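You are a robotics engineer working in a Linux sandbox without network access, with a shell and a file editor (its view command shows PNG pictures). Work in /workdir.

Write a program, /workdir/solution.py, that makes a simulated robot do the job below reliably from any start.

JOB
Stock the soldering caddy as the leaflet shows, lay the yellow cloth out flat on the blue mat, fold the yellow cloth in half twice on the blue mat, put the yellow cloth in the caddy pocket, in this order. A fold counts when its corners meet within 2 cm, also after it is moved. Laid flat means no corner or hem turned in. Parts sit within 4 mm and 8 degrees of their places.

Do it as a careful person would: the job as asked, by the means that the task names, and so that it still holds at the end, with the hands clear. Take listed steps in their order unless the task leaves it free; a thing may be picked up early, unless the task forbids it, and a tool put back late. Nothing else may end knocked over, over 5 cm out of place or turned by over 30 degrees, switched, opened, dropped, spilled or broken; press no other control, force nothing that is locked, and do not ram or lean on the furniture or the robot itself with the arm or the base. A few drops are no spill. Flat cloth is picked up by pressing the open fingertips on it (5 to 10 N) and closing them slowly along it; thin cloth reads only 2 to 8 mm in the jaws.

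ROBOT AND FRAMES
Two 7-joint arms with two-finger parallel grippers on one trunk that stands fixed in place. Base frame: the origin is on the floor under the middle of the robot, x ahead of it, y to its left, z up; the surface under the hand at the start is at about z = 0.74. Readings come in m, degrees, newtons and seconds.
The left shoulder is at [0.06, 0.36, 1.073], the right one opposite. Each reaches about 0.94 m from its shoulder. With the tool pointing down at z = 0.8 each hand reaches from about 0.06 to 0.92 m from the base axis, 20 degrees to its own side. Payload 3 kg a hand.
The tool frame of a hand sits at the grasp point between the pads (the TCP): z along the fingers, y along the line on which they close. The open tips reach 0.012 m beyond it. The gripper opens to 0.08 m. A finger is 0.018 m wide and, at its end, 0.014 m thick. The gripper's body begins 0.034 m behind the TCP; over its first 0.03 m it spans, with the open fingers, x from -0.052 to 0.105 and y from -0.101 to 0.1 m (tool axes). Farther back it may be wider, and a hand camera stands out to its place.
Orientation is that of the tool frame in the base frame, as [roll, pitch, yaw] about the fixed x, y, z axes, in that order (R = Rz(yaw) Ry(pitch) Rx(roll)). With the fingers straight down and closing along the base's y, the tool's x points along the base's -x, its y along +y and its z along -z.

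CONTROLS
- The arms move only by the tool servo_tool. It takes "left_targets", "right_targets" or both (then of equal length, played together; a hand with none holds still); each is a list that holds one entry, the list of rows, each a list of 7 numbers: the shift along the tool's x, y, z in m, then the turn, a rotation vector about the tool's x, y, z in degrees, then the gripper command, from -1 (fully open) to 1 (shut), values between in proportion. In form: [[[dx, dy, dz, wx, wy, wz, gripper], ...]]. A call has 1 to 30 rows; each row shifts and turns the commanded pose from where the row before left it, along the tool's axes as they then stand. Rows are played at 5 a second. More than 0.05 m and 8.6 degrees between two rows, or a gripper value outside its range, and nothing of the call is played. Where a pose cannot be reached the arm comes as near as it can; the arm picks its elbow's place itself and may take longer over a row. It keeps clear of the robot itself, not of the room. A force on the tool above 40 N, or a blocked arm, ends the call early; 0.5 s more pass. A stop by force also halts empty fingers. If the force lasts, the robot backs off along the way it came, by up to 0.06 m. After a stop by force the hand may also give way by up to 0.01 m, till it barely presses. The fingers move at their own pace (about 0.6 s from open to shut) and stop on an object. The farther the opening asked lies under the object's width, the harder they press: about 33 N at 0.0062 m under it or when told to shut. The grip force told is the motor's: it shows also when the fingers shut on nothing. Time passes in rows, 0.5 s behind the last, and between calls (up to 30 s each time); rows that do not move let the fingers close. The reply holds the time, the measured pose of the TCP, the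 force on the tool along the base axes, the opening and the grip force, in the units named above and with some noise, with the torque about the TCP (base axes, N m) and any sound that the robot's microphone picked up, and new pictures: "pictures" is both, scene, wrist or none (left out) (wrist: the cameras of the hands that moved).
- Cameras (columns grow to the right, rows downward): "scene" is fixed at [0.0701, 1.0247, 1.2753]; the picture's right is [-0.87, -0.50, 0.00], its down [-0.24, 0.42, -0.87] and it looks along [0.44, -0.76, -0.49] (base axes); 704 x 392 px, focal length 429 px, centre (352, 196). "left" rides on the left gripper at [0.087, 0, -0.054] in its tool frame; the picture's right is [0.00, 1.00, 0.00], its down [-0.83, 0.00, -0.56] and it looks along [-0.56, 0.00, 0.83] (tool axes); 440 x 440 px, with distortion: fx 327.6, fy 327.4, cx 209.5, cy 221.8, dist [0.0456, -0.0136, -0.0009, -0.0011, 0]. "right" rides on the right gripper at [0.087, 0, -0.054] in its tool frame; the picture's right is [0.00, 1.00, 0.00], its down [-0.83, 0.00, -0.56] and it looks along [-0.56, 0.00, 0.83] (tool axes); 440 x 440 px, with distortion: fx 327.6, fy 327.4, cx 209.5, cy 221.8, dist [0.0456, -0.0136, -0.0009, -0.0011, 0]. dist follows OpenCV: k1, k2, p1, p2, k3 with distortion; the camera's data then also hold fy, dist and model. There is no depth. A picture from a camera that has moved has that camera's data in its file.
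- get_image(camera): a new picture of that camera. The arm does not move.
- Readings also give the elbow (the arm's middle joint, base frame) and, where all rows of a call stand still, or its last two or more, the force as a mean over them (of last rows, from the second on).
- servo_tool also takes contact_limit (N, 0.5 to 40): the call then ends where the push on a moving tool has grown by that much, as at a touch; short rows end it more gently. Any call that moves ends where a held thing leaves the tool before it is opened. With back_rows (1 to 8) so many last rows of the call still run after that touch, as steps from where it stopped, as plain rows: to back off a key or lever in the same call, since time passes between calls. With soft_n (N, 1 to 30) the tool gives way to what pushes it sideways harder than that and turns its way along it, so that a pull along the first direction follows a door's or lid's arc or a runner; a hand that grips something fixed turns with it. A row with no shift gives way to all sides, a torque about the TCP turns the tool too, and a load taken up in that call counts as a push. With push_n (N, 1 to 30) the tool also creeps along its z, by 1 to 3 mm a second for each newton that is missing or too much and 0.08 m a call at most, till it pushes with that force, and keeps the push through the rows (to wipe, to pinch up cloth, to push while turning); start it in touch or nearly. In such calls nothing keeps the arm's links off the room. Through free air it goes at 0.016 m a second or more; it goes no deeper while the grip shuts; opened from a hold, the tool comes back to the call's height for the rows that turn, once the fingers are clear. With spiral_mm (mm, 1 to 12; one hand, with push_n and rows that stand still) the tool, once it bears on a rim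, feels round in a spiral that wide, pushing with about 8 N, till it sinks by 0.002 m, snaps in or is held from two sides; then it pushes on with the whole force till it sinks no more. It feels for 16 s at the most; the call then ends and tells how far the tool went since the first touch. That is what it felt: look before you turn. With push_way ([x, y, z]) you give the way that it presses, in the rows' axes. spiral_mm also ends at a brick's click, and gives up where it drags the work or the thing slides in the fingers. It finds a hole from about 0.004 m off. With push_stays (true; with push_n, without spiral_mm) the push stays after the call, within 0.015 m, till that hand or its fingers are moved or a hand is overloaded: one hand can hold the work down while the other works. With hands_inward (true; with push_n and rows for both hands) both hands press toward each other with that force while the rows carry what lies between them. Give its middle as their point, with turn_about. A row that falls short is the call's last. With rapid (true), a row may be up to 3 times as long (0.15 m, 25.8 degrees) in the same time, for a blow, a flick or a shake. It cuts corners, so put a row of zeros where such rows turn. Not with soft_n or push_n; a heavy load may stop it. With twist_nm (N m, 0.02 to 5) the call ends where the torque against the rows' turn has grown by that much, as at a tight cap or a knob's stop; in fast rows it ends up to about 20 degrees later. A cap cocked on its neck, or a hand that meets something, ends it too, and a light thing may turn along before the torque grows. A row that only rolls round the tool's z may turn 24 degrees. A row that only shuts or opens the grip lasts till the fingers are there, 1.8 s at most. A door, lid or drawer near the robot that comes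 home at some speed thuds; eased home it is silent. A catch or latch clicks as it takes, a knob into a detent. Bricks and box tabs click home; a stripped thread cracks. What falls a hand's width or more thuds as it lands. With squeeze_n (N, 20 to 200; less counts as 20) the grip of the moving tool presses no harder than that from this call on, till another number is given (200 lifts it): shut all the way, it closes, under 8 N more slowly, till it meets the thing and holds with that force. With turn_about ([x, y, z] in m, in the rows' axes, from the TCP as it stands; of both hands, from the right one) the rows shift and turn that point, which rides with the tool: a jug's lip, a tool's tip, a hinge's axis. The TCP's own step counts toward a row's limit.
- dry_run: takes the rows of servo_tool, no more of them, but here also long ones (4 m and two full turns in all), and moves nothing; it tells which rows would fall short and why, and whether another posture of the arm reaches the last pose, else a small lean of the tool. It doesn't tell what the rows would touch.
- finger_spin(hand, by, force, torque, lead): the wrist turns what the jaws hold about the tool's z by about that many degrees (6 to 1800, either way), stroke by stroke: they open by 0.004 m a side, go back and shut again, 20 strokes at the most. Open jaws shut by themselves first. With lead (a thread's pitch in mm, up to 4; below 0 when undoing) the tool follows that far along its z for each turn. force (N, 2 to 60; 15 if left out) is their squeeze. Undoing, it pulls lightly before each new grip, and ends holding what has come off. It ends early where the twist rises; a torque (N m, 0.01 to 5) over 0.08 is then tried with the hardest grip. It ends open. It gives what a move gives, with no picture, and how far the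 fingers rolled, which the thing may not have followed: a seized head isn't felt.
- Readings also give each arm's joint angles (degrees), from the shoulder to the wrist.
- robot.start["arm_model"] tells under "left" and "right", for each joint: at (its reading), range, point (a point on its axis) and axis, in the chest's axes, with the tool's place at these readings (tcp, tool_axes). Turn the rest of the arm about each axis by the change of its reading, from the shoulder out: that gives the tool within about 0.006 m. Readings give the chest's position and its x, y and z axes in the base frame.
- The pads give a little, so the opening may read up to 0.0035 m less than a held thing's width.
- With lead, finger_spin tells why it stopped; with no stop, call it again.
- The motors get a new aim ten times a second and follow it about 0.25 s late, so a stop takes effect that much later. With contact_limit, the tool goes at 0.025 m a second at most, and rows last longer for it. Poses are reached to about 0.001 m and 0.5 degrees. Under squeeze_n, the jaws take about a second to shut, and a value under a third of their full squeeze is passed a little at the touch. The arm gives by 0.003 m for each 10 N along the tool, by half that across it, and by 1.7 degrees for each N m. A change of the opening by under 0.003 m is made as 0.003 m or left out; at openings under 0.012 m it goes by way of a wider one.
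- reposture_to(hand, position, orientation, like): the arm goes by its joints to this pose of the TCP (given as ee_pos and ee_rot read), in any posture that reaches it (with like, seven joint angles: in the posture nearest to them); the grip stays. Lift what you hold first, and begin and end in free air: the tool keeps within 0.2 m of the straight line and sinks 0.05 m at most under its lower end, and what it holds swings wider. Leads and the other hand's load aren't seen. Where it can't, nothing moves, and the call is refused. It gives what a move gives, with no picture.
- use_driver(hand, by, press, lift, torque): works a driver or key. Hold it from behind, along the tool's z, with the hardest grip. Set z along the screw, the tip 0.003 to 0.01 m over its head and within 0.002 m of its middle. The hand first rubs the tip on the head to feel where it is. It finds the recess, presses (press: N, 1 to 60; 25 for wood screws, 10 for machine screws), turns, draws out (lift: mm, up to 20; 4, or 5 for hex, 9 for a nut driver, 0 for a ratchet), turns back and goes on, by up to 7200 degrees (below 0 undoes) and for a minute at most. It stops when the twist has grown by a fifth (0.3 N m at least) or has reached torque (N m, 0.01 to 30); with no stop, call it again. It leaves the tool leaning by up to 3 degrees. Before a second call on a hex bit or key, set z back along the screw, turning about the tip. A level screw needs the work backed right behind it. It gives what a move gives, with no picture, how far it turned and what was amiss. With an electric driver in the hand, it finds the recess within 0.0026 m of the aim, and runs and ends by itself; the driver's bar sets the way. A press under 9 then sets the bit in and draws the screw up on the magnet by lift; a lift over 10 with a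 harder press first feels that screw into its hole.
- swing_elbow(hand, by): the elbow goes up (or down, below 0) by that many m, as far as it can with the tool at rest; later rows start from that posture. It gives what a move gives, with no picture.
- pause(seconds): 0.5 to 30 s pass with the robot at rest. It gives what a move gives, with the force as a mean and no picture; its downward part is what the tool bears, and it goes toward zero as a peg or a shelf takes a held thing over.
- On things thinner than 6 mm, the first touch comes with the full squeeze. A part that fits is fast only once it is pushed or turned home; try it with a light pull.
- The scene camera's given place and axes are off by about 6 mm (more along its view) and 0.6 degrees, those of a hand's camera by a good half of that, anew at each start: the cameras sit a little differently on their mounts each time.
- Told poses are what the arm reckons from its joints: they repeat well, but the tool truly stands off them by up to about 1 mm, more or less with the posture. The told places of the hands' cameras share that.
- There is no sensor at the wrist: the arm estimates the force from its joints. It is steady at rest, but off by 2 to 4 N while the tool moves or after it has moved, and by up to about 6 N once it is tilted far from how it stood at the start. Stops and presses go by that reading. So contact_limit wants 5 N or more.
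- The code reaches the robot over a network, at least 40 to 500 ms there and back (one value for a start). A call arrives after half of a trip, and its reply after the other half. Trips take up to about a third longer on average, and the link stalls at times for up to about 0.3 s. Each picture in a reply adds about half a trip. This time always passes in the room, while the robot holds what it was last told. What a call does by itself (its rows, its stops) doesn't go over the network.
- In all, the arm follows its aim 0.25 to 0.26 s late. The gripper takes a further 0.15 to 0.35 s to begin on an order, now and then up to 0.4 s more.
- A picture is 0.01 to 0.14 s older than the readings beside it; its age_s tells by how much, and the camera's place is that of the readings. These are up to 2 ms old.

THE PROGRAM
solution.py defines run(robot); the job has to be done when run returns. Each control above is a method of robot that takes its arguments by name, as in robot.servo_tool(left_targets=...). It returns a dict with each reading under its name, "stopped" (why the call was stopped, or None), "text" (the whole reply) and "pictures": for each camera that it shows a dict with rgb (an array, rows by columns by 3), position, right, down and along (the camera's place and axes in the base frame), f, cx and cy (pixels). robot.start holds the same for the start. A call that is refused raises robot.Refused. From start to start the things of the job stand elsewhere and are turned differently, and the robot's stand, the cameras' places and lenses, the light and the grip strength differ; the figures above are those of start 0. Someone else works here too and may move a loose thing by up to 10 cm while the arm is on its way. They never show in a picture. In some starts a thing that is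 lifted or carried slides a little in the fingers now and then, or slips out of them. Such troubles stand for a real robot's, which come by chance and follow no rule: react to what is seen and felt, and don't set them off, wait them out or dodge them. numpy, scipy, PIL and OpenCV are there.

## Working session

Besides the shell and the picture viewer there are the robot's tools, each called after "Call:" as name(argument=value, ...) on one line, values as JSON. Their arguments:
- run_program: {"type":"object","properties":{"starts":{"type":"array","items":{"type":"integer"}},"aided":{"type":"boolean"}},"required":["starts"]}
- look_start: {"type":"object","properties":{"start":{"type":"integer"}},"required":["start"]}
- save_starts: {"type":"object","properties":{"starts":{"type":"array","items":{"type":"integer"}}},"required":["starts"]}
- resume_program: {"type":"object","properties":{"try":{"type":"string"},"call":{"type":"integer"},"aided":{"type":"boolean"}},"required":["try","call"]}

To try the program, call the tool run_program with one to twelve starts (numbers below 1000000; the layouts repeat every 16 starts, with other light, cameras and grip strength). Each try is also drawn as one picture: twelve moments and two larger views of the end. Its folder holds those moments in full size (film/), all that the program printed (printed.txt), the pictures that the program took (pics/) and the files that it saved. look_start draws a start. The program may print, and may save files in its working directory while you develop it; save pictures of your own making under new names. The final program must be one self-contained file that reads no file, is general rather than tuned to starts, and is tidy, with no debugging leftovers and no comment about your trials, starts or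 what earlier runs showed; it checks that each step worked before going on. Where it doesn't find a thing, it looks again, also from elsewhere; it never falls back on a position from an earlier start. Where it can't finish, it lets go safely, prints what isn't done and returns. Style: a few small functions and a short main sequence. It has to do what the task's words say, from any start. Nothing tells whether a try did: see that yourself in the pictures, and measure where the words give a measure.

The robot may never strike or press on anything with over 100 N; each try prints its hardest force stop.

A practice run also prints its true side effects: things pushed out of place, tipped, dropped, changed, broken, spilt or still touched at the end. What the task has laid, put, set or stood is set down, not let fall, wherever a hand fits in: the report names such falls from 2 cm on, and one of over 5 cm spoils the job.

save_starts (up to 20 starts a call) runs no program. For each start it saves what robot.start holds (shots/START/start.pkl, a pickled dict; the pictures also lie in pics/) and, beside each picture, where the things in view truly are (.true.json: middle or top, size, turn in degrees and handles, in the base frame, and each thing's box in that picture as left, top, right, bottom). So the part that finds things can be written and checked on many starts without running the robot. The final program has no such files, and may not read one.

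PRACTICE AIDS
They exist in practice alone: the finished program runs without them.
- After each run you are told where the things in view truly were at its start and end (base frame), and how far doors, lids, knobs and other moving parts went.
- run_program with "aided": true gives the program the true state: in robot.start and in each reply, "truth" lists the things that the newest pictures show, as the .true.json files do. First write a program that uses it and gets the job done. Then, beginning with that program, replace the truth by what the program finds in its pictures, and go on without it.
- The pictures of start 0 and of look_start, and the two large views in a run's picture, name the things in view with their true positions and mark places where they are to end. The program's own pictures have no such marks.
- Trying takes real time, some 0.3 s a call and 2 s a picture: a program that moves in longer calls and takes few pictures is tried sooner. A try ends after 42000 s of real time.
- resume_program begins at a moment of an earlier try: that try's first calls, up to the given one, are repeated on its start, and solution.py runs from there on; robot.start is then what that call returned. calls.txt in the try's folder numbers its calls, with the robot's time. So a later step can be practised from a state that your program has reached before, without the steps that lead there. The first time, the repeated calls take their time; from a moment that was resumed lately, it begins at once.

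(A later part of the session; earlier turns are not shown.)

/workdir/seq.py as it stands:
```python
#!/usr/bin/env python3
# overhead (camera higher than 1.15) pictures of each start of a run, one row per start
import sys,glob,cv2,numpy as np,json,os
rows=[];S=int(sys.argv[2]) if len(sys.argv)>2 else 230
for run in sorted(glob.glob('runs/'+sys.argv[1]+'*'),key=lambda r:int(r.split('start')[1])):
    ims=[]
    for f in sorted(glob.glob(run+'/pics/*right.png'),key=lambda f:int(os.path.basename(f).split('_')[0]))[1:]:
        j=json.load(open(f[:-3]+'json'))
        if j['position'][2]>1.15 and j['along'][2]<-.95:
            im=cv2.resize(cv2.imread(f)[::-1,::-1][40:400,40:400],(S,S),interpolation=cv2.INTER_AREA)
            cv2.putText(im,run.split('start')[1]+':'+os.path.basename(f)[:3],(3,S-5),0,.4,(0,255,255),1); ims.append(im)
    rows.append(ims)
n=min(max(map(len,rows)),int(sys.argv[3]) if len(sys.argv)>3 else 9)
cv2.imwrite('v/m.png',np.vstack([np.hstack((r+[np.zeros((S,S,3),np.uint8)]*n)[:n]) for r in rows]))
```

Call:
run_program(starts=[0,2,5,6,8,19,23,26,17], aided=true)

```text
start 0: the program ran to its end; ended at 219 s after 85 calls; force stops 0; side effects: none; picture: runs/009_start0/film.png
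truly, at the start (base frame, m): cleaner bottle middle [0.698, 0.386, 0.796], turned -94.0 degrees; flux bottle middle [0.765, 0.28, 0.78], turned 42.0 degrees; solder paste jar middle [0.619, 0.386, 0.772], turned -90.0 degrees; solder tube middle [0.535, 0.329, 0.789], turned -87.0 degrees; tip tinner pot middle [0.555, 0.386, 0.767], turned -90.0 degrees; solder mask bottle middle [0.407, 0.283, 0.752], turned 90.0 degrees; swab box middle [0.486, 0.417, 0.788], turned 84.0 degrees; braid box middle [0.491, 0.32, 0.776], turned -90.0 degrees; yellow cloth middle [0.544, -0.3, 0.756], its own corners [[0.636, -0.247, 0.742], [0.602, -0.327, 0.741], [0.504, -0.332, 0.741], [0.467, -0.223, 0.741]], 32% lying open; blue mat top [0.795, 0.095, 0.74], turned 90.0 degrees; caddy pocket top [0.585, 0.041, 0.754], turned -90.0 degrees; soldering caddy middle [0.585, 0.104, 0.761], turned -90.0 degrees; caddy board middle [0.585, 0.17, 0.75], turned -90.0 degrees; caddy leaflet middle [0.909, -0.014, 0.873], turned -92.0 degrees
truly, at the end (base frame, m): cleaner bottle middle [0.698, 0.386, 0.796], turned -94.0 degrees; flux bottle middle [0.765, 0.28, 0.78], turned 42.0 degrees; solder paste jar middle [0.619, 0.386, 0.772], turned -90.0 degrees; solder tube middle [0.535, 0.329, 0.789], turned -87.0 degrees; tip tinner pot middle [0.555, 0.386, 0.767], turned -90.0 degrees; solder mask bottle middle [0.407, 0.283, 0.752], turned 90.0 degrees; swab box middle [0.486, 0.417, 0.788], turned 84.0 degrees; braid box middle [0.491, 0.32, 0.776], turned -90.0 degrees; yellow cloth middle [0.619, -0.317, 0.752], its own corners [[0.531, -0.228, 0.741], [0.541, -0.19, 0.749], [0.587, -0.374, 0.741], [0.604, -0.429, 0.744]], 35% lying open; blue mat top [0.795, 0.095, 0.74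], turned 90.0 degrees; caddy pocket top [0.585, 0.041, 0.754], turned -90.0 degrees; servo box middle [0.685, -0.61, 0.757], turned -87.0 degrees; soldering caddy middle [0.585, 0.104, 0.761], turned -90.0 degrees; caddy board middle [0.585, 0.17, 0.75], turned -90.0 degrees; logger box middle [0.525, -0.61, 0.76], turned -87.0 degrees; screen box middle [0.745, -0.78, 0.755], turned -87.0 degrees
truly, parts that move: brown carton left top flap turns from 90 (shut) to 0 (open) degrees: 0 at the start, 0 to 0 on the way, 0 at the end

start 2: the program ran to its end; ended at 170 s after 68 calls; force stops 1, the hardest at 48 N; side effects: none; picture: runs/009_start2/film.png
truly, at the start (base frame, m): cleaner bottle middle [0.662, 0.561, 0.796], turned 57.0 degrees; flux bottle middle [0.697, 0.436, 0.78], turned -138.0 degrees; solder paste jar middle [0.571, 0.524, 0.772], turned -102.0 degrees; solder tube middle [0.462, 0.589, 0.779], turned 14.0 degrees; tip tinner pot middle [0.505, 0.536, 0.767], turned -90.0 degrees; solder mask bottle middle [0.591, 0.586, 0.776], turned 178.0 degrees; swab box middle [0.417, 0.637, 0.752], turned 169.0 degrees; braid box middle [0.359, 0.456, 0.749], turned 122.0 degrees; yellow cloth middle [0.565, -0.078, 0.758], its own corners [[0.669, -0.064, 0.745], [0.614, -0.122, 0.741], [0.529, -0.1, 0.741], [0.509, 0.001, 0.741]], 29% lying open; blue mat top [0.745, 0.245, 0.74], turned 90.0 degrees; caddy pocket top [0.535, 0.191, 0.754], turned -90.0 degrees; soldering caddy middle [0.535, 0.254, 0.761], turned -90.0 degrees; caddy board middle [0.535, 0.32, 0.75], turned -90.0 degrees; caddy leaflet middle [0.862, 0.332, 0.873], turned -91.0 degrees
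truly, at the end (base frame, m): cleaner bottle middle [0.662, 0.561, 0.796], turned 57.0 degrees; flux bottle middle [0.697, 0.436, 0.78], turned -138.0 degrees; solder paste jar middle [0.571, 0.524, 0.772], turned -102.0 degrees; solder tube middle [0.462, 0.589, 0.779], turned 14.0 degrees; tip tinner pot middle [0.505, 0.536, 0.767], turned -90.0 degrees; solder mask bottle middle [0.591, 0.586, 0.776], turned 178.0 degrees; swab box middle [0.417, 0.637, 0.752], turned 169.0 degrees; braid box middle [0.359, 0.456, 0.749], turned 122.0 degrees; yellow cloth middle [0.534, -0.146, 0.742], its own corners [[0.389, -0.005, 0.754], [0.399, -0.299, 0.755], [0.687, -0.289, 0.741], [0.675, 0.006, 0.742]], 99% lying open; blue mat top [0.745, 0.245, 0.74], turned 90.0 degrees; caddy pocket top [0.535, 0.191, 0.754], turned -90.0 degrees; servo box middle [0.635, -0.46, 0.757], turned -87.0 degrees; soldering caddy middle [0.535, 0.254, 0.761], turned -90.0 degrees; caddy board middle [0.535, 0.32, 0.75], turned -90.0 degrees
truly, parts that move: brown carton left top flap turns from 90 (shut) to 0 (open) degrees: 0 at the start, 0 to 0 on the way, 0 at the end; brown carton left wall turns from 90 (shut) to 0 (open) degrees: 2 at the start, 2 to 2 on the way, 2 at the end; brown carton left bottom flap turns from 90 (shut) to 0 (open) degrees: 0 at the start, 0 to 0 on the way, 0 at the end

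start 5: the program ran to its end; ended at 143 s after 60 calls; force stops 0; side effects: none; picture: runs/009_start5/film.png
truly, at the start (base frame, m): cleaner bottle middle [0.585, 0.415, 0.796], turned -73.0 degrees; flux bottle middle [0.634, 0.287, 0.78], turned 59.0 degrees; solder paste jar middle [0.483, 0.384, 0.772], turned -107.0 degrees; solder tube middle [0.386, 0.319, 0.789], turned -96.0 degrees; tip tinner pot middle [0.334, 0.278, 0.763], turned -179.0 degrees; solder mask bottle middle [0.54, 0.324, 0.786], turned -116.0 degrees; swab box middle [0.38, 0.496, 0.761], turned 19.0 degrees; braid box middle [0.356, 0.384, 0.776], turned -178.0 degrees; yellow cloth middle [0.423, -0.243, 0.759], its own corners [[0.526, -0.217, 0.741], [0.47, -0.289, 0.741], [0.378, -0.267, 0.741], [0.434, -0.158, 0.785]], 27% lying open; blue mat top [0.695, 0.095, 0.74], turned 90.0 degrees; caddy pocket top [0.485, 0.041, 0.754], turned -90.0 degrees; soldering caddy middle [0.485, 0.104, 0.761], turned -90.0 degrees; caddy board middle [0.485, 0.17, 0.75], turned -90.0 degrees; caddy leaflet middle [0.821, 0.151, 0.873], turned -98.0 degrees
truly, at the end (base frame, m): cleaner bottle middle [0.585, 0.415, 0.796], turned -73.0 degrees; flux bottle middle [0.634, 0.287, 0.78], turned 59.0 degrees; solder paste jar middle [0.483, 0.384, 0.772], turned -107.0 degrees; solder tube middle [0.386, 0.319, 0.789], turned -96.0 degrees; tip tinner pot middle [0.334, 0.278, 0.763], turned -179.0 degrees; solder mask bottle middle [0.54, 0.324, 0.786], turned -116.0 degrees; swab box middle [0.38, 0.496, 0.761], turned 19.0 degrees; braid box middle [0.356, 0.384, 0.776], turned -178.0 degrees; yellow cloth middle [0.573, -0.31, 0.753], its own corners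 [[0.513, -0.246, 0.752], [0.504, -0.282, 0.741], [0.564, -0.421, 0.743], [0.468, -0.252, 0.743]], 35% lying open; blue mat top [0.695, 0.095, 0.74], turned 90.0 degrees; caddy pocket top [0.485, 0.041, 0.754], turned -90.0 degrees; servo box middle [0.585, -0.61, 0.757], turned -87.0 degrees; logger box middle [0.425, -0.61, 0.76], turned -87.0 degrees; brown carton left top flap middle [0.545, -0.77, 0.748], turned to 0.0 degrees (shut 90.0, open 0.0); screen box middle [0.645, -0.78, 0.755], turned -87.0 degrees; brown carton left wall middle [0.465, -0.77, 0.748], turned to 2.0 degrees (shut 90.0, open 0.0)
truly, parts that move: brown carton left top flap turns from 90 (shut) to 0 (open) degrees: 0 at the start, 0 to 0 on the way, 0 at the end; brown carton left wall turns from 90 (shut) to 0 (open) degrees: 2 at the start, 2 to 2 on the way, 2 at the end

start 6: the program ran to its end; ended at 180 s after 68 calls; force stops 0; side effects: none; picture: runs/009_start6/film.png
truly, at the start (base frame, m): cleaner bottle middle [0.717, 0.423, 0.76], turned -42.0 degrees; flux bottle middle [0.688, 0.24, 0.78], turned 131.0 degrees; solder paste jar middle [0.372, 0.405, 0.757], turned -141.0 degrees; solder tube middle [0.61, 0.346, 0.789], turned 146.0 degrees; tip tinner pot middle [0.572, 0.274, 0.767], turned 154.0 degrees; solder mask bottle middle [0.484, 0.261, 0.786], turned -13.0 degrees; swab box middle [0.529, 0.35, 0.788], turned -70.0 degrees; braid box middle [0.476, 0.35, 0.776], turned -70.0 degrees; yellow cloth middle [0.498, -0.24, 0.76], its own corners [[0.6, -0.232, 0.742], [0.534, -0.287, 0.741], [0.444, -0.23, 0.741], [0.542, -0.165, 0.749]], 24% lying open; blue mat top [0.745, 0.045, 0.74], turned 90.0 degrees; caddy pocket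 top [0.535, -0.009, 0.754], turned -90.0 degrees; soldering caddy middle [0.535, 0.054, 0.761], turned -90.0 degrees; caddy board middle [0.535, 0.12, 0.75], turned -90.0 degrees; caddy leaflet middle [0.87, 0.01, 0.873], turned -92.0 degrees
truly, at the end (base frame, m): yellow cloth middle [0.508, -0.397, 0.747], its own corners [[0.528, -0.297, 0.741], [0.468, -0.24, 0.741], [0.581, -0.337, 0.741], [0.563, -0.536, 0.757]], 40% lying open; soldering caddy middle [0.535, 0.054, 0.761], turned -90.0 degrees; caddy board middle [0.535, 0.12, 0.75], turned -90.0 degrees

start 8: the program ran to its end; ended at 233 s after 70 calls; force stops 0; side effects: none; picture: runs/009_start8/film.png
truly, at the start (base frame, m): cleaner bottle middle [0.539, 0.45, 0.796], turned 8.0 degrees; flux bottle middle [0.589, 0.323, 0.78], turned 11.0 degrees; solder paste jar middle [0.375, 0.45, 0.772], turned 70.0 degrees; solder tube middle [0.449, 0.485, 0.779], turned -25.0 degrees; tip tinner pot middle [0.49, 0.373, 0.767], turned -20.0 degrees; solder mask bottle middle [0.256, 0.371, 0.752], turned -89.0 degrees; swab box middle [0.391, 0.367, 0.788], turned 5.0 degrees; braid box middle [0.262, 0.426, 0.749], turned 95.0 degrees; yellow cloth middle [0.496, -0.202, 0.757], its own corners [[0.587, -0.156, 0.749], [0.549, -0.227, 0.741], [0.441, -0.249, 0.741], [0.394, -0.144, 0.741]], 25% lying open; blue mat top [0.645, 0.145, 0.74], turned 90.0 degrees; caddy pocket top [0.435, 0.091, 0.754], turned -90.0 degrees; soldering caddy middle [0.435, 0.154, 0.761], turned -90.0 degrees; caddy board middle [0.435, 0.22, 0.75], turned -90.0 degrees; caddy leaflet middle [0.751, 0.06, 0.873], turned -98.0 degrees
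truly, at the end (base frame, m): cleaner bottle middle [0.539, 0.45, 0.796], turned 8.0 degrees; flux bottle middle [0.589, 0.323, 0.78], turned 11.0 degrees; solder paste jar middle [0.375, 0.45, 0.772], turned 70.0 degrees; solder tube middle [0.449, 0.485, 0.779], turned -25.0 degrees; tip tinner pot middle [0.49, 0.373, 0.767], turned -20.0 degrees; solder mask bottle middle [0.256, 0.371, 0.752], turned -89.0 degrees; swab box middle [0.391, 0.367, 0.788], turned 5.0 degrees; braid box middle [0.262, 0.426, 0.749], turned 95.0 degrees; yellow cloth middle [0.566, -0.34, 0.757], its own corners [[0.568, -0.273, 0.748], [0.47, -0.268, 0.741], [0.58, -0.255, 0.742], [0.563, -0.331, 0.758]], 23% lying open; blue mat top [0.645, 0.145, 0.74], turned 90.0 degrees; caddy pocket top [0.435, 0.091, 0.754], turned -90.0 degrees; servo box middle [0.535, -0.56, 0.757], turned -87.0 degrees; soldering caddy middle [0.435, 0.154, 0.761], turned -90.0 degrees; caddy board middle [0.435, 0.22, 0.75], turned -90.0 degrees; logger box middle [0.375, -0.56, 0.76], turned -87.0 degrees; screen box middle [0.595, -0.73, 0.755], turned -87.0 degrees
truly, parts that move: brown carton left top flap turns from 90 (shut) to 0 (open) degrees: 0 at the start, 0 to 0 on the way, 0 at the end; brown carton left wall turns from 90 (shut) to 0 (open) degrees: 2 at the start, 2 to 2 on the way, 2 at the end; brown carton left bottom flap turns from 90 (shut) to 0 (open) degrees: 0 at the start, 0 to 0 on the way, 0 at the end

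start 19: the program ran to its end; ended at 152 s after 58 calls; force stops 0; side effects: none; picture: runs/009_start19/film.png
truly, at the start (base frame, m): cleaner bottle middle [0.581, 0.386, 0.796], turned -90.0 degrees; flux bottle middle [0.676, 0.287, 0.754], turned 89.0 degrees; solder paste jar middle [0.514, 0.46, 0.757], turned 4.0 degrees; solder tube middle [0.579, 0.439, 0.779], turned 136.0 degrees; tip tinner pot middle [0.454, 0.431, 0.764], turned -66.0 degrees; solder mask bottle middle [0.436, 0.347, 0.786], turned -58.0 degrees; swab box middle [0.502, 0.327, 0.788], turned 70.0 degrees; braid box middle [0.372, 0.38, 0.776], turned -116.0 degrees; yellow cloth middle [0.447, -0.254, 0.762], its own corners [[0.544, -0.235, 0.741], [0.485, -0.3, 0.741], [0.408, -0.291, 0.741], [0.458, -0.149, 0.76]], 22% lying open; blue mat top [0.695, 0.095, 0.74], turned 90.0 degrees; caddy pocket top [0.485, 0.041, 0.754], turned -90.0 degrees; caddy leaflet middle [0.793, -0.002, 0.873], turned -83.0 degrees; soldering caddy middle [0.485, 0.104, 0.761], turned -90.0 degrees; caddy board middle [0.485, 0.17, 0.75], turned -90.0 degrees
truly, at the end (base frame, m): cleaner bottle middle [0.581, 0.386, 0.796], turned -90.0 degrees; flux bottle middle [0.676, 0.287, 0.754], turned 89.0 degrees; solder paste jar middle [0.514, 0.46, 0.757], turned 4.0 degrees; solder tube middle [0.579, 0.439, 0.779], turned 136.0 degrees; tip tinner pot middle [0.454, 0.431, 0.764], turned -66.0 degrees; solder mask bottle middle [0.436, 0.347, 0.786], turned -58.0 degrees; swab box middle [0.502, 0.327, 0.788], turned 70.0 degrees; braid box middle [0.372, 0.38, 0.776], turned -116.0 degrees; yellow cloth middle [0.598, -0.351, 0.749], its own corners [[0.58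, -0.453, 0.741], [0.494, -0.347, 0.758], [0.47, -0.23, 0.741], [0.625, -0.36, 0.765]], 40% lying open; blue mat top [0.695, 0.095, 0.74], turned 90.0 degrees; caddy pocket top [0.485, 0.041, 0.754], turned -90.0 degrees; servo box middle [0.585, -0.61, 0.757], turned -87.0 degrees; logger box middle [0.425, -0.61, 0.76], turned -87.0 degrees; caddy leaflet middle [0.793, -0.002, 0.873], turned -83.0 degrees; soldering caddy middle [0.485, 0.104, 0.761], turned -90.0 degrees; caddy board middle [0.485, 0.17, 0.75], turned -90.0 degrees
truly, parts that move: brown carton left top flap turns from 90 (shut) to 0 (open) degrees: 0 at the start, 0 to 0 on the way, 0 at the end; brown carton left wall turns from 90 (shut) to 0 (open) degrees: 2 at the start, 2 to 2 on the way, 2 at the end

start 23: the program ran to its end; ended at 186 s after 72 calls; force stops 2, the hardest at 44 N; side effects: none; picture: runs/009_start23/film.png
truly, at the start (base frame, m): cleaner bottle middle [0.609, 0.383, 0.796], turned 0.0 degrees; flux bottle middle [0.635, 0.264, 0.78], turned -74.0 degrees; solder paste jar middle [0.462, 0.419, 0.772], turned -36.0 degrees; solder tube middle [0.504, 0.303, 0.789], turned 1.0 degrees; tip tinner pot middle [0.452, 0.328, 0.767], turned -155.0 degrees; solder mask bottle middle [0.296, 0.262, 0.752], turned 92.0 degrees; swab box middle [0.401, 0.405, 0.788], turned 99.0 degrees; braid box middle [0.37, 0.355, 0.776], turned -12.0 degrees; yellow cloth middle [0.539, -0.231, 0.759], its own corners [[0.642, -0.227, 0.755], [0.581, -0.289, 0.741], [0.487, -0.235, 0.741], [0.551, -0.141, 0.741]], 25% lying open; blue mat top [0.695, 0.095, 0.74], turned 90.0 degrees; caddy pocket top [0.485, 0.041, 0.754], turned -90.0 degrees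; caddy leaflet middle [0.812, 0.01, 0.873], turned -83.0 degrees; soldering caddy middle [0.485, 0.104, 0.761], turned -90.0 degrees; caddy board middle [0.485, 0.17, 0.75], turned -90.0 degrees
truly, at the end (base frame, m): cleaner bottle middle [0.609, 0.383, 0.796], turned 0.0 degrees; flux bottle middle [0.635, 0.264, 0.78], turned -74.0 degrees; solder paste jar middle [0.462, 0.419, 0.772], turned -36.0 degrees; solder tube middle [0.504, 0.303, 0.789], turned 1.0 degrees; tip tinner pot middle [0.452, 0.328, 0.767], turned -155.0 degrees; swab box middle [0.401, 0.405, 0.788], turned 99.0 degrees; yellow cloth middle [0.512, -0.313, 0.747], its own corners [[0.642, -0.366, 0.741], [0.429, -0.426, 0.741], [0.378, -0.19, 0.741], [0.672, -0.223, 0.741]], 64% lying open; blue mat top [0.695, 0.095, 0.74], turned 90.0 degrees; caddy pocket top [0.485, 0.041, 0.754], turned -90.0 degrees; logger box middle [0.425, -0.61, 0.76], turned -87.0 degrees; servo box middle [0.585, -0.61, 0.757], turned -87.0 degrees; soldering caddy middle [0.485, 0.104, 0.761], turned -90.0 degrees; brown carton left bottom flap middle [0.385, -0.77, 0.748], turned to 0.0 degrees (shut 90.0, open 0.0); caddy board middle [0.485, 0.17, 0.75], turned -90.0 degrees; brown carton left wall middle [0.465, -0.77, 0.748], turned to 2.0 degrees (shut 90.0, open 0.0)
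truly, parts that move: brown carton left top flap turns from 90 (shut) to 0 (open) degrees: 0 at the start, 0 to 0 on the way, 0 at the end; brown carton left bottom flap turns from 90 (shut) to 0 (open) degrees: 0 at the start, 0 to 0 on the way, 0 at the end; brown carton left wall turns from 90 (shut) to 0 (open) degrees: 2 at the start, 2 to 2 on the way, 2 at the end; brown carton front bottom flap turns from 90 (shut) to 0 (open) degrees: 0 at the start, 0 to 0 on the way, 0 at the end

start 26: the program ran to its end; ended at 196 s after 71 calls; force stops 0; side effects: none; picture: runs/009_start26/film.png
truly, at the start (base frame, m): cleaner bottle middle [0.579, 0.349, 0.796], turned -91.0 degrees; flux bottle middle [0.681, 0.302, 0.754], turned -89.0 degrees; solder paste jar middle [0.512, 0.286, 0.772], turned -163.0 degrees; solder tube middle [0.527, 0.421, 0.75], turned 0.0 degrees; tip tinner pot middle [0.332, 0.237, 0.763], turned 77.0 degrees; solder mask bottle middle [0.303, 0.314, 0.752], turned -90.0 degrees; swab box middle [0.42, 0.268, 0.788], turned -129.0 degrees; braid box middle [0.471, 0.389, 0.766], turned -160.0 degrees; yellow cloth middle [0.463, -0.244, 0.758], its own corners [[0.574, -0.269, 0.743], [0.504, -0.306, 0.741], [0.412, -0.228, 0.741], [0.5, -0.182, 0.761]], 28% lying open; blue mat top [0.695, 0.045, 0.74], turned 90.0 degrees; caddy pocket top [0.485, -0.009, 0.754], turned -90.0 degrees; soldering caddy middle [0.485, 0.054, 0.761], turned -90.0 degrees; caddy board middle [0.485, 0.12, 0.75], turned -90.0 degrees; caddy leaflet middle [0.807, 0.129, 0.873], turned -93.0 degrees
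truly, at the end (base frame, m): tip tinner pot middle [0.332, 0.237, 0.763], turned 77.0 degrees; solder mask bottle middle [0.303, 0.314, 0.752], turned -90.0 degrees; yellow cloth middle [0.371, -0.316, 0.748], its own corners [[0.451, -0.158, 0.741], [0.403, -0.259, 0.766], [0.326, -0.481, 0.749], [0.439, -0.359, 0.751]], 34% lying open; blue mat top [0.695, 0.045, 0.74], turned 90.0 degrees; soldering caddy middle [0.485, 0.054, 0.761], turned -90.0 degrees; caddy board middle [0.485, 0.12, 0.75], turned -90.0 degrees; servo box middle [0.585, -0.66, 0.757], turned -87.0 degrees

start 17: the program ran to its end; ended at 214 s after 70 calls; force stops 0; side effects: none; picture: runs/009_start17/film.png
truly, at the start (base frame, m): cleaner bottle middle [0.62, 0.485, 0.796], turned 93.0 degrees; flux bottle middle [0.615, 0.404, 0.79], turned -68.0 degrees; solder paste jar middle [0.519, 0.408, 0.772], turned -145.0 degrees; solder tube middle [0.556, 0.461, 0.789], turned -54.0 degrees; tip tinner pot middle [0.533, 0.529, 0.765], turned -121.0 degrees; solder mask bottle middle [0.408, 0.534, 0.776], turned 127.0 degrees; swab box middle [0.638, 0.538, 0.778], turned 165.0 degrees; braid box middle [0.36, 0.431, 0.749], turned -52.0 degrees; yellow cloth middle [0.592, -0.141, 0.757], its own corners [[0.702, -0.122, 0.744], [0.647, -0.193, 0.741], [0.547, -0.156, 0.741], [0.551, -0.037, 0.741]], 28% lying open; blue mat top [0.745, 0.195, 0.74], turned 90.0 degrees; caddy pocket top [0.535, 0.141, 0.754], turned -90.0 degrees; soldering caddy middle [0.535, 0.204, 0.761], turned -90.0 degrees; caddy board middle [0.535, 0.27, 0.75], turned -90.0 degrees; caddy leaflet middle [0.871, 0.162, 0.873], turned -104.0 degrees
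truly, at the end (base frame, m): cleaner bottle middle [0.62, 0.485, 0.796], turned 93.0 degrees; flux bottle middle [0.615, 0.404, 0.79], turned -68.0 degrees; solder paste jar middle [0.519, 0.408, 0.772], turned -145.0 degrees; solder tube middle [0.556, 0.461, 0.789], turned -54.0 degrees; tip tinner pot middle [0.533, 0.529, 0.765], turned -121.0 degrees; solder mask bottle middle [0.408, 0.534, 0.776], turned 127.0 degrees; swab box middle [0.638, 0.538, 0.778], turned 165.0 degrees; braid box middle [0.36, 0.431, 0.749], turned -52.0 degrees; yellow cloth middle [0.603, -0.368, 0.756], its own corners [[0.664, -0.454, 0.752], [0.63, -0.357, 0.741], [0.66, -0.305, 0.763], [0.402, -0.362, 0.743]], 30% lying open; blue mat top [0.745, 0.195, 0.74], turned 90.0 degrees; caddy pocket top [0.535, 0.141, 0.754], turned -90.0 degrees; logger box middle [0.475, -0.51, 0.76], turned -87.0 degrees; servo box middle [0.635, -0.51, 0.757], turned -87.0 degrees; brown carton left wall middle [0.515, -0.67, 0.748], turned to 2.0 degrees (shut 90.0, open 0.0); soldering caddy middle [0.535, 0.204, 0.761], turned -90.0 degrees; caddy board middle [0.535, 0.27, 0.75], turned -90.0 degrees
truly, parts that move: brown carton left top flap turns from 90 (shut) to 0 (open) degrees: 0 at the start, 0 to 0 on the way, 0 at the end; brown carton left wall turns from 90 (shut) to 0 (open) degrees: 2 at the start, 2 to 2 on the way, 2 at the end; brown carton left bottom flap turns from 90 (shut) to 0 (open) degrees: 0 at the start, 0 to 0 on the way, 0 at the end
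```

```bash
cd /workdir; sed -i 's/\[40:400,40:400\]/[70:430,40:400]/' seq.py; sed -i 's/            cv2.putText/            if not ims and "skip" not in dir(): skip=run\n            cv2.putText/' seq.py; ./seq.py 009 220 8; for s in 2 5; do echo == $s; grep -v -E 'flat\?|state' runs/009_start$s/log.txt | cut -c1-190; done
```

```text
== 2
  SHORT 1.8 {'right': [-0.051, 0.056, -0.065, -0.026, -18.9, 0.1], 'left': [-0.032, 0.076, -0.008, 0.222, -0.027, 26.4]}
  SHORT 2.7 {'right': [-0.051, 0.055, -0.064, -0.128, -18.6, 0.114], 'left': [-0.025, 0.057, -0.006, -0.166, 0.269, 20.1]}
  SHORT 3.5 {'right': [-0.051, 0.055, -0.064, -0.23, -18.5, 0.127], 'left': [-0.016, 0.038, -0.004, -0.0, 0.0, 13.4]}
  plan -0.0762 False left [0.658, -0.0736] [0.5053, -0.1648]
heap t 17.7 real 146 | r [0.5465, -0.0962, 0.7567] F [-0.3, -0.1, 3.9] w 0.0032
let go t 24.0 real 209 | r [0.6916, -0.2586, 0.7663] F [0.8, 1.3, 0.9] w 0.0032
  plan 0.2152 True left [0.5824, -0.1067] [0.6466, -0.3339]
pinched t 40.7 real 289 | l [0.6185, -0.1202, 0.7549] F [-3.3, 2.4, 3.3] w 0.0018 | r [0.6755, -0.311, 0.7588] F [-4.0, -2.2, 6.7] w 0.0034
hang t 44.3 real 316 | l [0.7401, -0.0149, 1.077] F [-2.5, 1.4, 0.3] w 0.0018 | r [0.7456, -0.2122, 1.078] F [-0.5, 0.1, 0.2] w 0.0031
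let go t 48.4 real 353 | l [0.409, -0.0275, 0.7614] F [0.0, 1.5, 0.9] w 0.0018 | r [0.4154, -0.2276, 0.7621] F [0.6, -0.4, 1.1] w 0.0031
  plan 1.512 True left [0.416, -0.008] [0.6555, -0.1003]
pinched t 67.2 real 425 | r [0.636, -0.1295, 0.7539] F [2.0, 4.1, 7.0] w 0.0056 | l [0.4105, -0.0449, 0.7541] F [-6.6, 11.8, 24.5] w 0.0
let go t 67.2 real 425 | l [0.4105, -0.0449, 0.7541] F [-6.6, 11.8, 24.5] w 0.0 | r [0.636, -0.1295, 0.7539] F [2.0, 4.1, 7.0] w 0.0056
  plan 0.8635 True left [0.4174, -0.0097] [0.6452, -0.1235]
  STOP 87.4 stopped in row 14 (left hand): the force on the tool passed its limit at 48 N (the readings are from after the stop); the commanded pose is now the me
pinched t 87.4 real 498 | r [0.62, -0.1493, 0.7542] F [1.9, 1.2, 2.6] w 0.0018 | l [0.412, -0.0465, 0.754] F [-1.5, 1.1, 1.1] w 0.0018
hang t 92.5 real 550 | l [0.7392, -0.015, 1.0799] F [-0.1, 1.6, -0.2] w 0.0017 | r [0.7479, -0.2473, 1.08] F [0.3, 1.2, 0.1] w 0.0018
let go t 96.5 real 587 | l [0.4107, -0.0255, 0.7616] F [2.4, 3.9, 7.1] w 0.0017 | r [0.4187, -0.2578, 0.7605] F [-0.6, 0.1, 1.6] w 0.0018
  plan 2.3762 True left [0.6888, -0.0167] [0.6806, -0.2763]
pinched t 115.1 real 646 | r [0.6444, -0.2741, 0.7538] F [4.4, 0.9, 4.9] w 0.0029 | l [0.6536, -0.0194, 0.7537] F [3.2, 1.4, 5.0] w 0.0
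let go t 115.1 real 646 | l [0.6536, -0.0194, 0.7537] F [3.2, 1.4, 5.0] w 0.0 | r [0.6444, -0.2741, 0.7538] F [4.4, 0.9, 4.9] w 0.0029
  plan 2.2271 True left [0.6623, -0.019] [0.672, -0.2721]
pinched t 132.5 real 724 | r [0.6357, -0.2732, 0.7538] F [3.6, -0.8, 4.8] w 0.0039 | l [0.6258, -0.0236, 0.7538] F [1.3, 1.6, 2.5] w 0.0017
hang t 136.0 real 764 | l [0.7394, -0.0141, 1.0785] F [-2.4, -0.1, 0.4] w 0.0017 | r [0.7492, -0.265, 1.0773] F [0.7, 1.1, -0.1] w 0.0023
let go t 140.1 real 816 | l [0.4094, -0.0281, 0.7611] F [0.4, 0.5, 1.5] w 0.0017 | r [0.4174, -0.2742, 0.7604] F [1.6, 0.8, -0.1] w 0.0023
  SHORT 147.7 {'right': [0.0, 0.002, -0.002, -0.497, 0.098, 0.392], 'left': [0.0, 0.0, -0.0, -0.186, 0.124, -0.1]}
  plan 2.6657 True left [0.6851, -0.0191] [0.6821, -0.2765]
pinched t 158.3 real 924 | r [0.646, -0.2757, 0.7536] F [3.9, -0.3, 5.1] w 0.0025 | l [0.6488, -0.0211, 0.7535] F [4.2, 1.5, 6.4] w 0.0029
hang t 161.8 real 969 | l [0.7396, -0.0165, 1.0769] F [-1.7, -0.5, 0.6] w 0.0029 | r [0.7479, -0.2691, 1.0776] F [-0.3, 0.7, 0.7] w 0.0025
let go t 165.9 real 1013 | l [0.4099, -0.0257, 0.7596] F [0.6, 0.5, 1.9] w 0.0029 | r [0.419, -0.2834, 0.7594] F [0.4, -0.1, 2.2] w 0.0025
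lay [0.35, 0.07] [0.022, -0.08] 2.0
end t 170.1 real 1050 | l [0.365, -0.0275, 0.8997] F [-1.2, 0.5, -0.7] w 0.0398 | r [0.3742, -0.2849, 0.9] F [0.3, -0.6, -0.3] w 0.0406
== 5
  SHORT 2.9 {'right': [-0.021, 0.012, -0.011, 0.053, -3.8, -0.1], 'left': [0.0, -0.001, -0.0, 0.273, -0.073, 0.1]}
  SHORT 3.7 {'right': [-0.021, 0.012, -0.011, 0.053, -3.7, -0.1], 'left': [0.0, -0.0, -0.0, -0.186, 0.124, -0.1]}
  SHORT 4.6 {'right': [-0.021, 0.012, -0.011, 0.053, -3.8, -0.1], 'left': [0.0, 0.0, 0.0, -0.186, 0.124, -0.1]}
  plan 0.329 False left [0.5156, -0.2267] [0.378, -0.3225]
heap t 20.4 real 122 | r [0.4051, -0.2532, 0.7639] F [-3.2, 2.9, 5.3] w 0.0026
let go t 26.8 real 166 | r [0.6389, -0.4076, 0.7648] F [-3.4, 0.4, 5.0] w 0.0036
  plan -0.4644 False right [0.4841, -0.3138] [0.6542, -0.4091]
heap t 46.2 real 276 | r [0.5743, -0.376, 0.7649] F [0.2, -0.9, 5.1] w 0.0044
  SHORT 49.4 {'right': [-0.003, -0.002, -0.0, -0.069, -0.073, 0.031]}
let go t 54.2 real 351 | r [0.6418, -0.4077, 0.7648] F [-2.2, 0.6, 2.8] w 0.0039
heap t 73.1 real 432 | r [0.6012, -0.3354, 0.7613] F [-2.4, 1.8, 4.7] w 0.0023
let go t 80.0 real 497 | r [0.6391, -0.4091, 0.7647] F [-2.0, 1.3, 2.5] w 0.0023
  plan 0.7317 False left [0.4717, -0.2648] [0.5646, -0.4241]
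  SHORT 91.3 {'left': [-0.002, 0.042, 0.024, -0.193, 0.462, 0.426], 'right': [0.0, 0.009, 0.016, -0.235, 2.394, -6.68]}
  SHORT 92.2 {'left': [-0.002, 0.041, 0.023, -0.193, 0.462, 0.426], 'right': [-0.001, 0.004, 0.008, -0.134, 1.212, -3.082]}
  SHORT 93.1 {'left': [-0.002, 0.038, 0.022, -0.193, 0.462, 0.426], 'right': [0.001, 0.001, 0.0, 0.067, -0.189, -0.076]}
let go t 93.1 real 532 | l [0.4806, -0.2213, 0.8618] F [0.3, 1.8, 0.0] w 0.051 | r [0.577, -0.4191, 0.84] F [-0.3, 0.4, 0.2] w 0.051
  plan 0.3474 False left [0.4718, -0.2646] [0.5648, -0.4239]
  SHORT 105.3 {'left': [-0.002, 0.041, 0.022, 0.153, 0.286, 1.058], 'right': [0.0, 0.009, 0.016, 0.161, 2.499, -6.249]}
  SHORT 106.7 {'left': [-0.002, 0.04, 0.021, 0.158, 0.288, 1.158], 'right': [-0.001, -0.001, 0.0, -0.273, 0.112, -0.338]}
  SHORT 107.5 {'left': [-0.002, 0.035, 0.019, 0.04, 0.235, 0.56], 'right': [-0.0, -0.0, -0.0, 0.394, -0.172, 0.148]}
let go t 107.5 real 561 | l [0.481, -0.2245, 0.8589] F [1.6, 1.6, -0.5] w 0.0489 | r [0.5759, -0.4201, 0.8396] F [-0.9, 1.0, 0.5] w 0.0489
  plan 0.2689 False left [0.4716, -0.2641] [0.5646, -0.4235]
  SHORT 119.6 {'left': [-0.0, 0.041, 0.019, -0.037, 0.203, 0.984], 'right': [0.001, 0.009, 0.017, -0.002, 2.258, -6.155]}
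  SHORT 121.0 {'left': [-0.0, 0.04, 0.019, -0.033, 0.205, 1.084], 'right': [-0.0, -0.001, 0.0, 0.081, 0.031, -0.251]}
  SHORT 122.6 {'left': [-0.001, 0.035, 0.017, -0.033, 0.205, 1.084], 'right': [-0.0, 0.001, -0.001, 0.012, 0.005, 0.252]}
let go t 122.6 real 589 | l [0.4821, -0.2245, 0.8565] F [0.4, 1.2, -1.8] w 0.0499 | r [0.5754, -0.4186, 0.8394] F [-0.9, 0.8, 1.2] w 0.0502
  plan 0.3218 False left [0.4719, -0.2644] [0.5647, -0.4238]
  SHORT 136.9 {'left': [-0.003, 0.038, 0.019, -0.048, 0.197, 0.696], 'right': [0.001, 0.009, 0.017, -0.322, 2.269, -6.814]}
  SHORT 138.3 {'left': [-0.003, 0.037, 0.02, -0.043, 0.199, 0.796], 'right': [-0.0, 0.004, 0.009, -0.371, 1.241, -3.413]}
  SHORT 139.2 {'left': [-0.003, 0.034, 0.019, -0.048, 0.197, 0.696], 'right': [0.0, 0.0, -0.0, 0.222, -0.022, -0.015]}
let go t 139.2 real 626 | l [0.48, -0.2255, 0.8586] F [0.7, 2.6, -0.8] w 0.0507 | r [0.5762, -0.4191, 0.8399] F [-1.2, 1.2, 0.4] w 0.0502
lay [0.3, -0.08] [0.022, -0.09] 6.0
end t 143.0 real 634 | l [0.4802, -0.2249, 0.928] F [-0.3, 1.0, -1.0] w 0.0398 | r [0.5762, -0.4196, 0.9097] F [0.4, 0.9, 1.4] w 0.04
```

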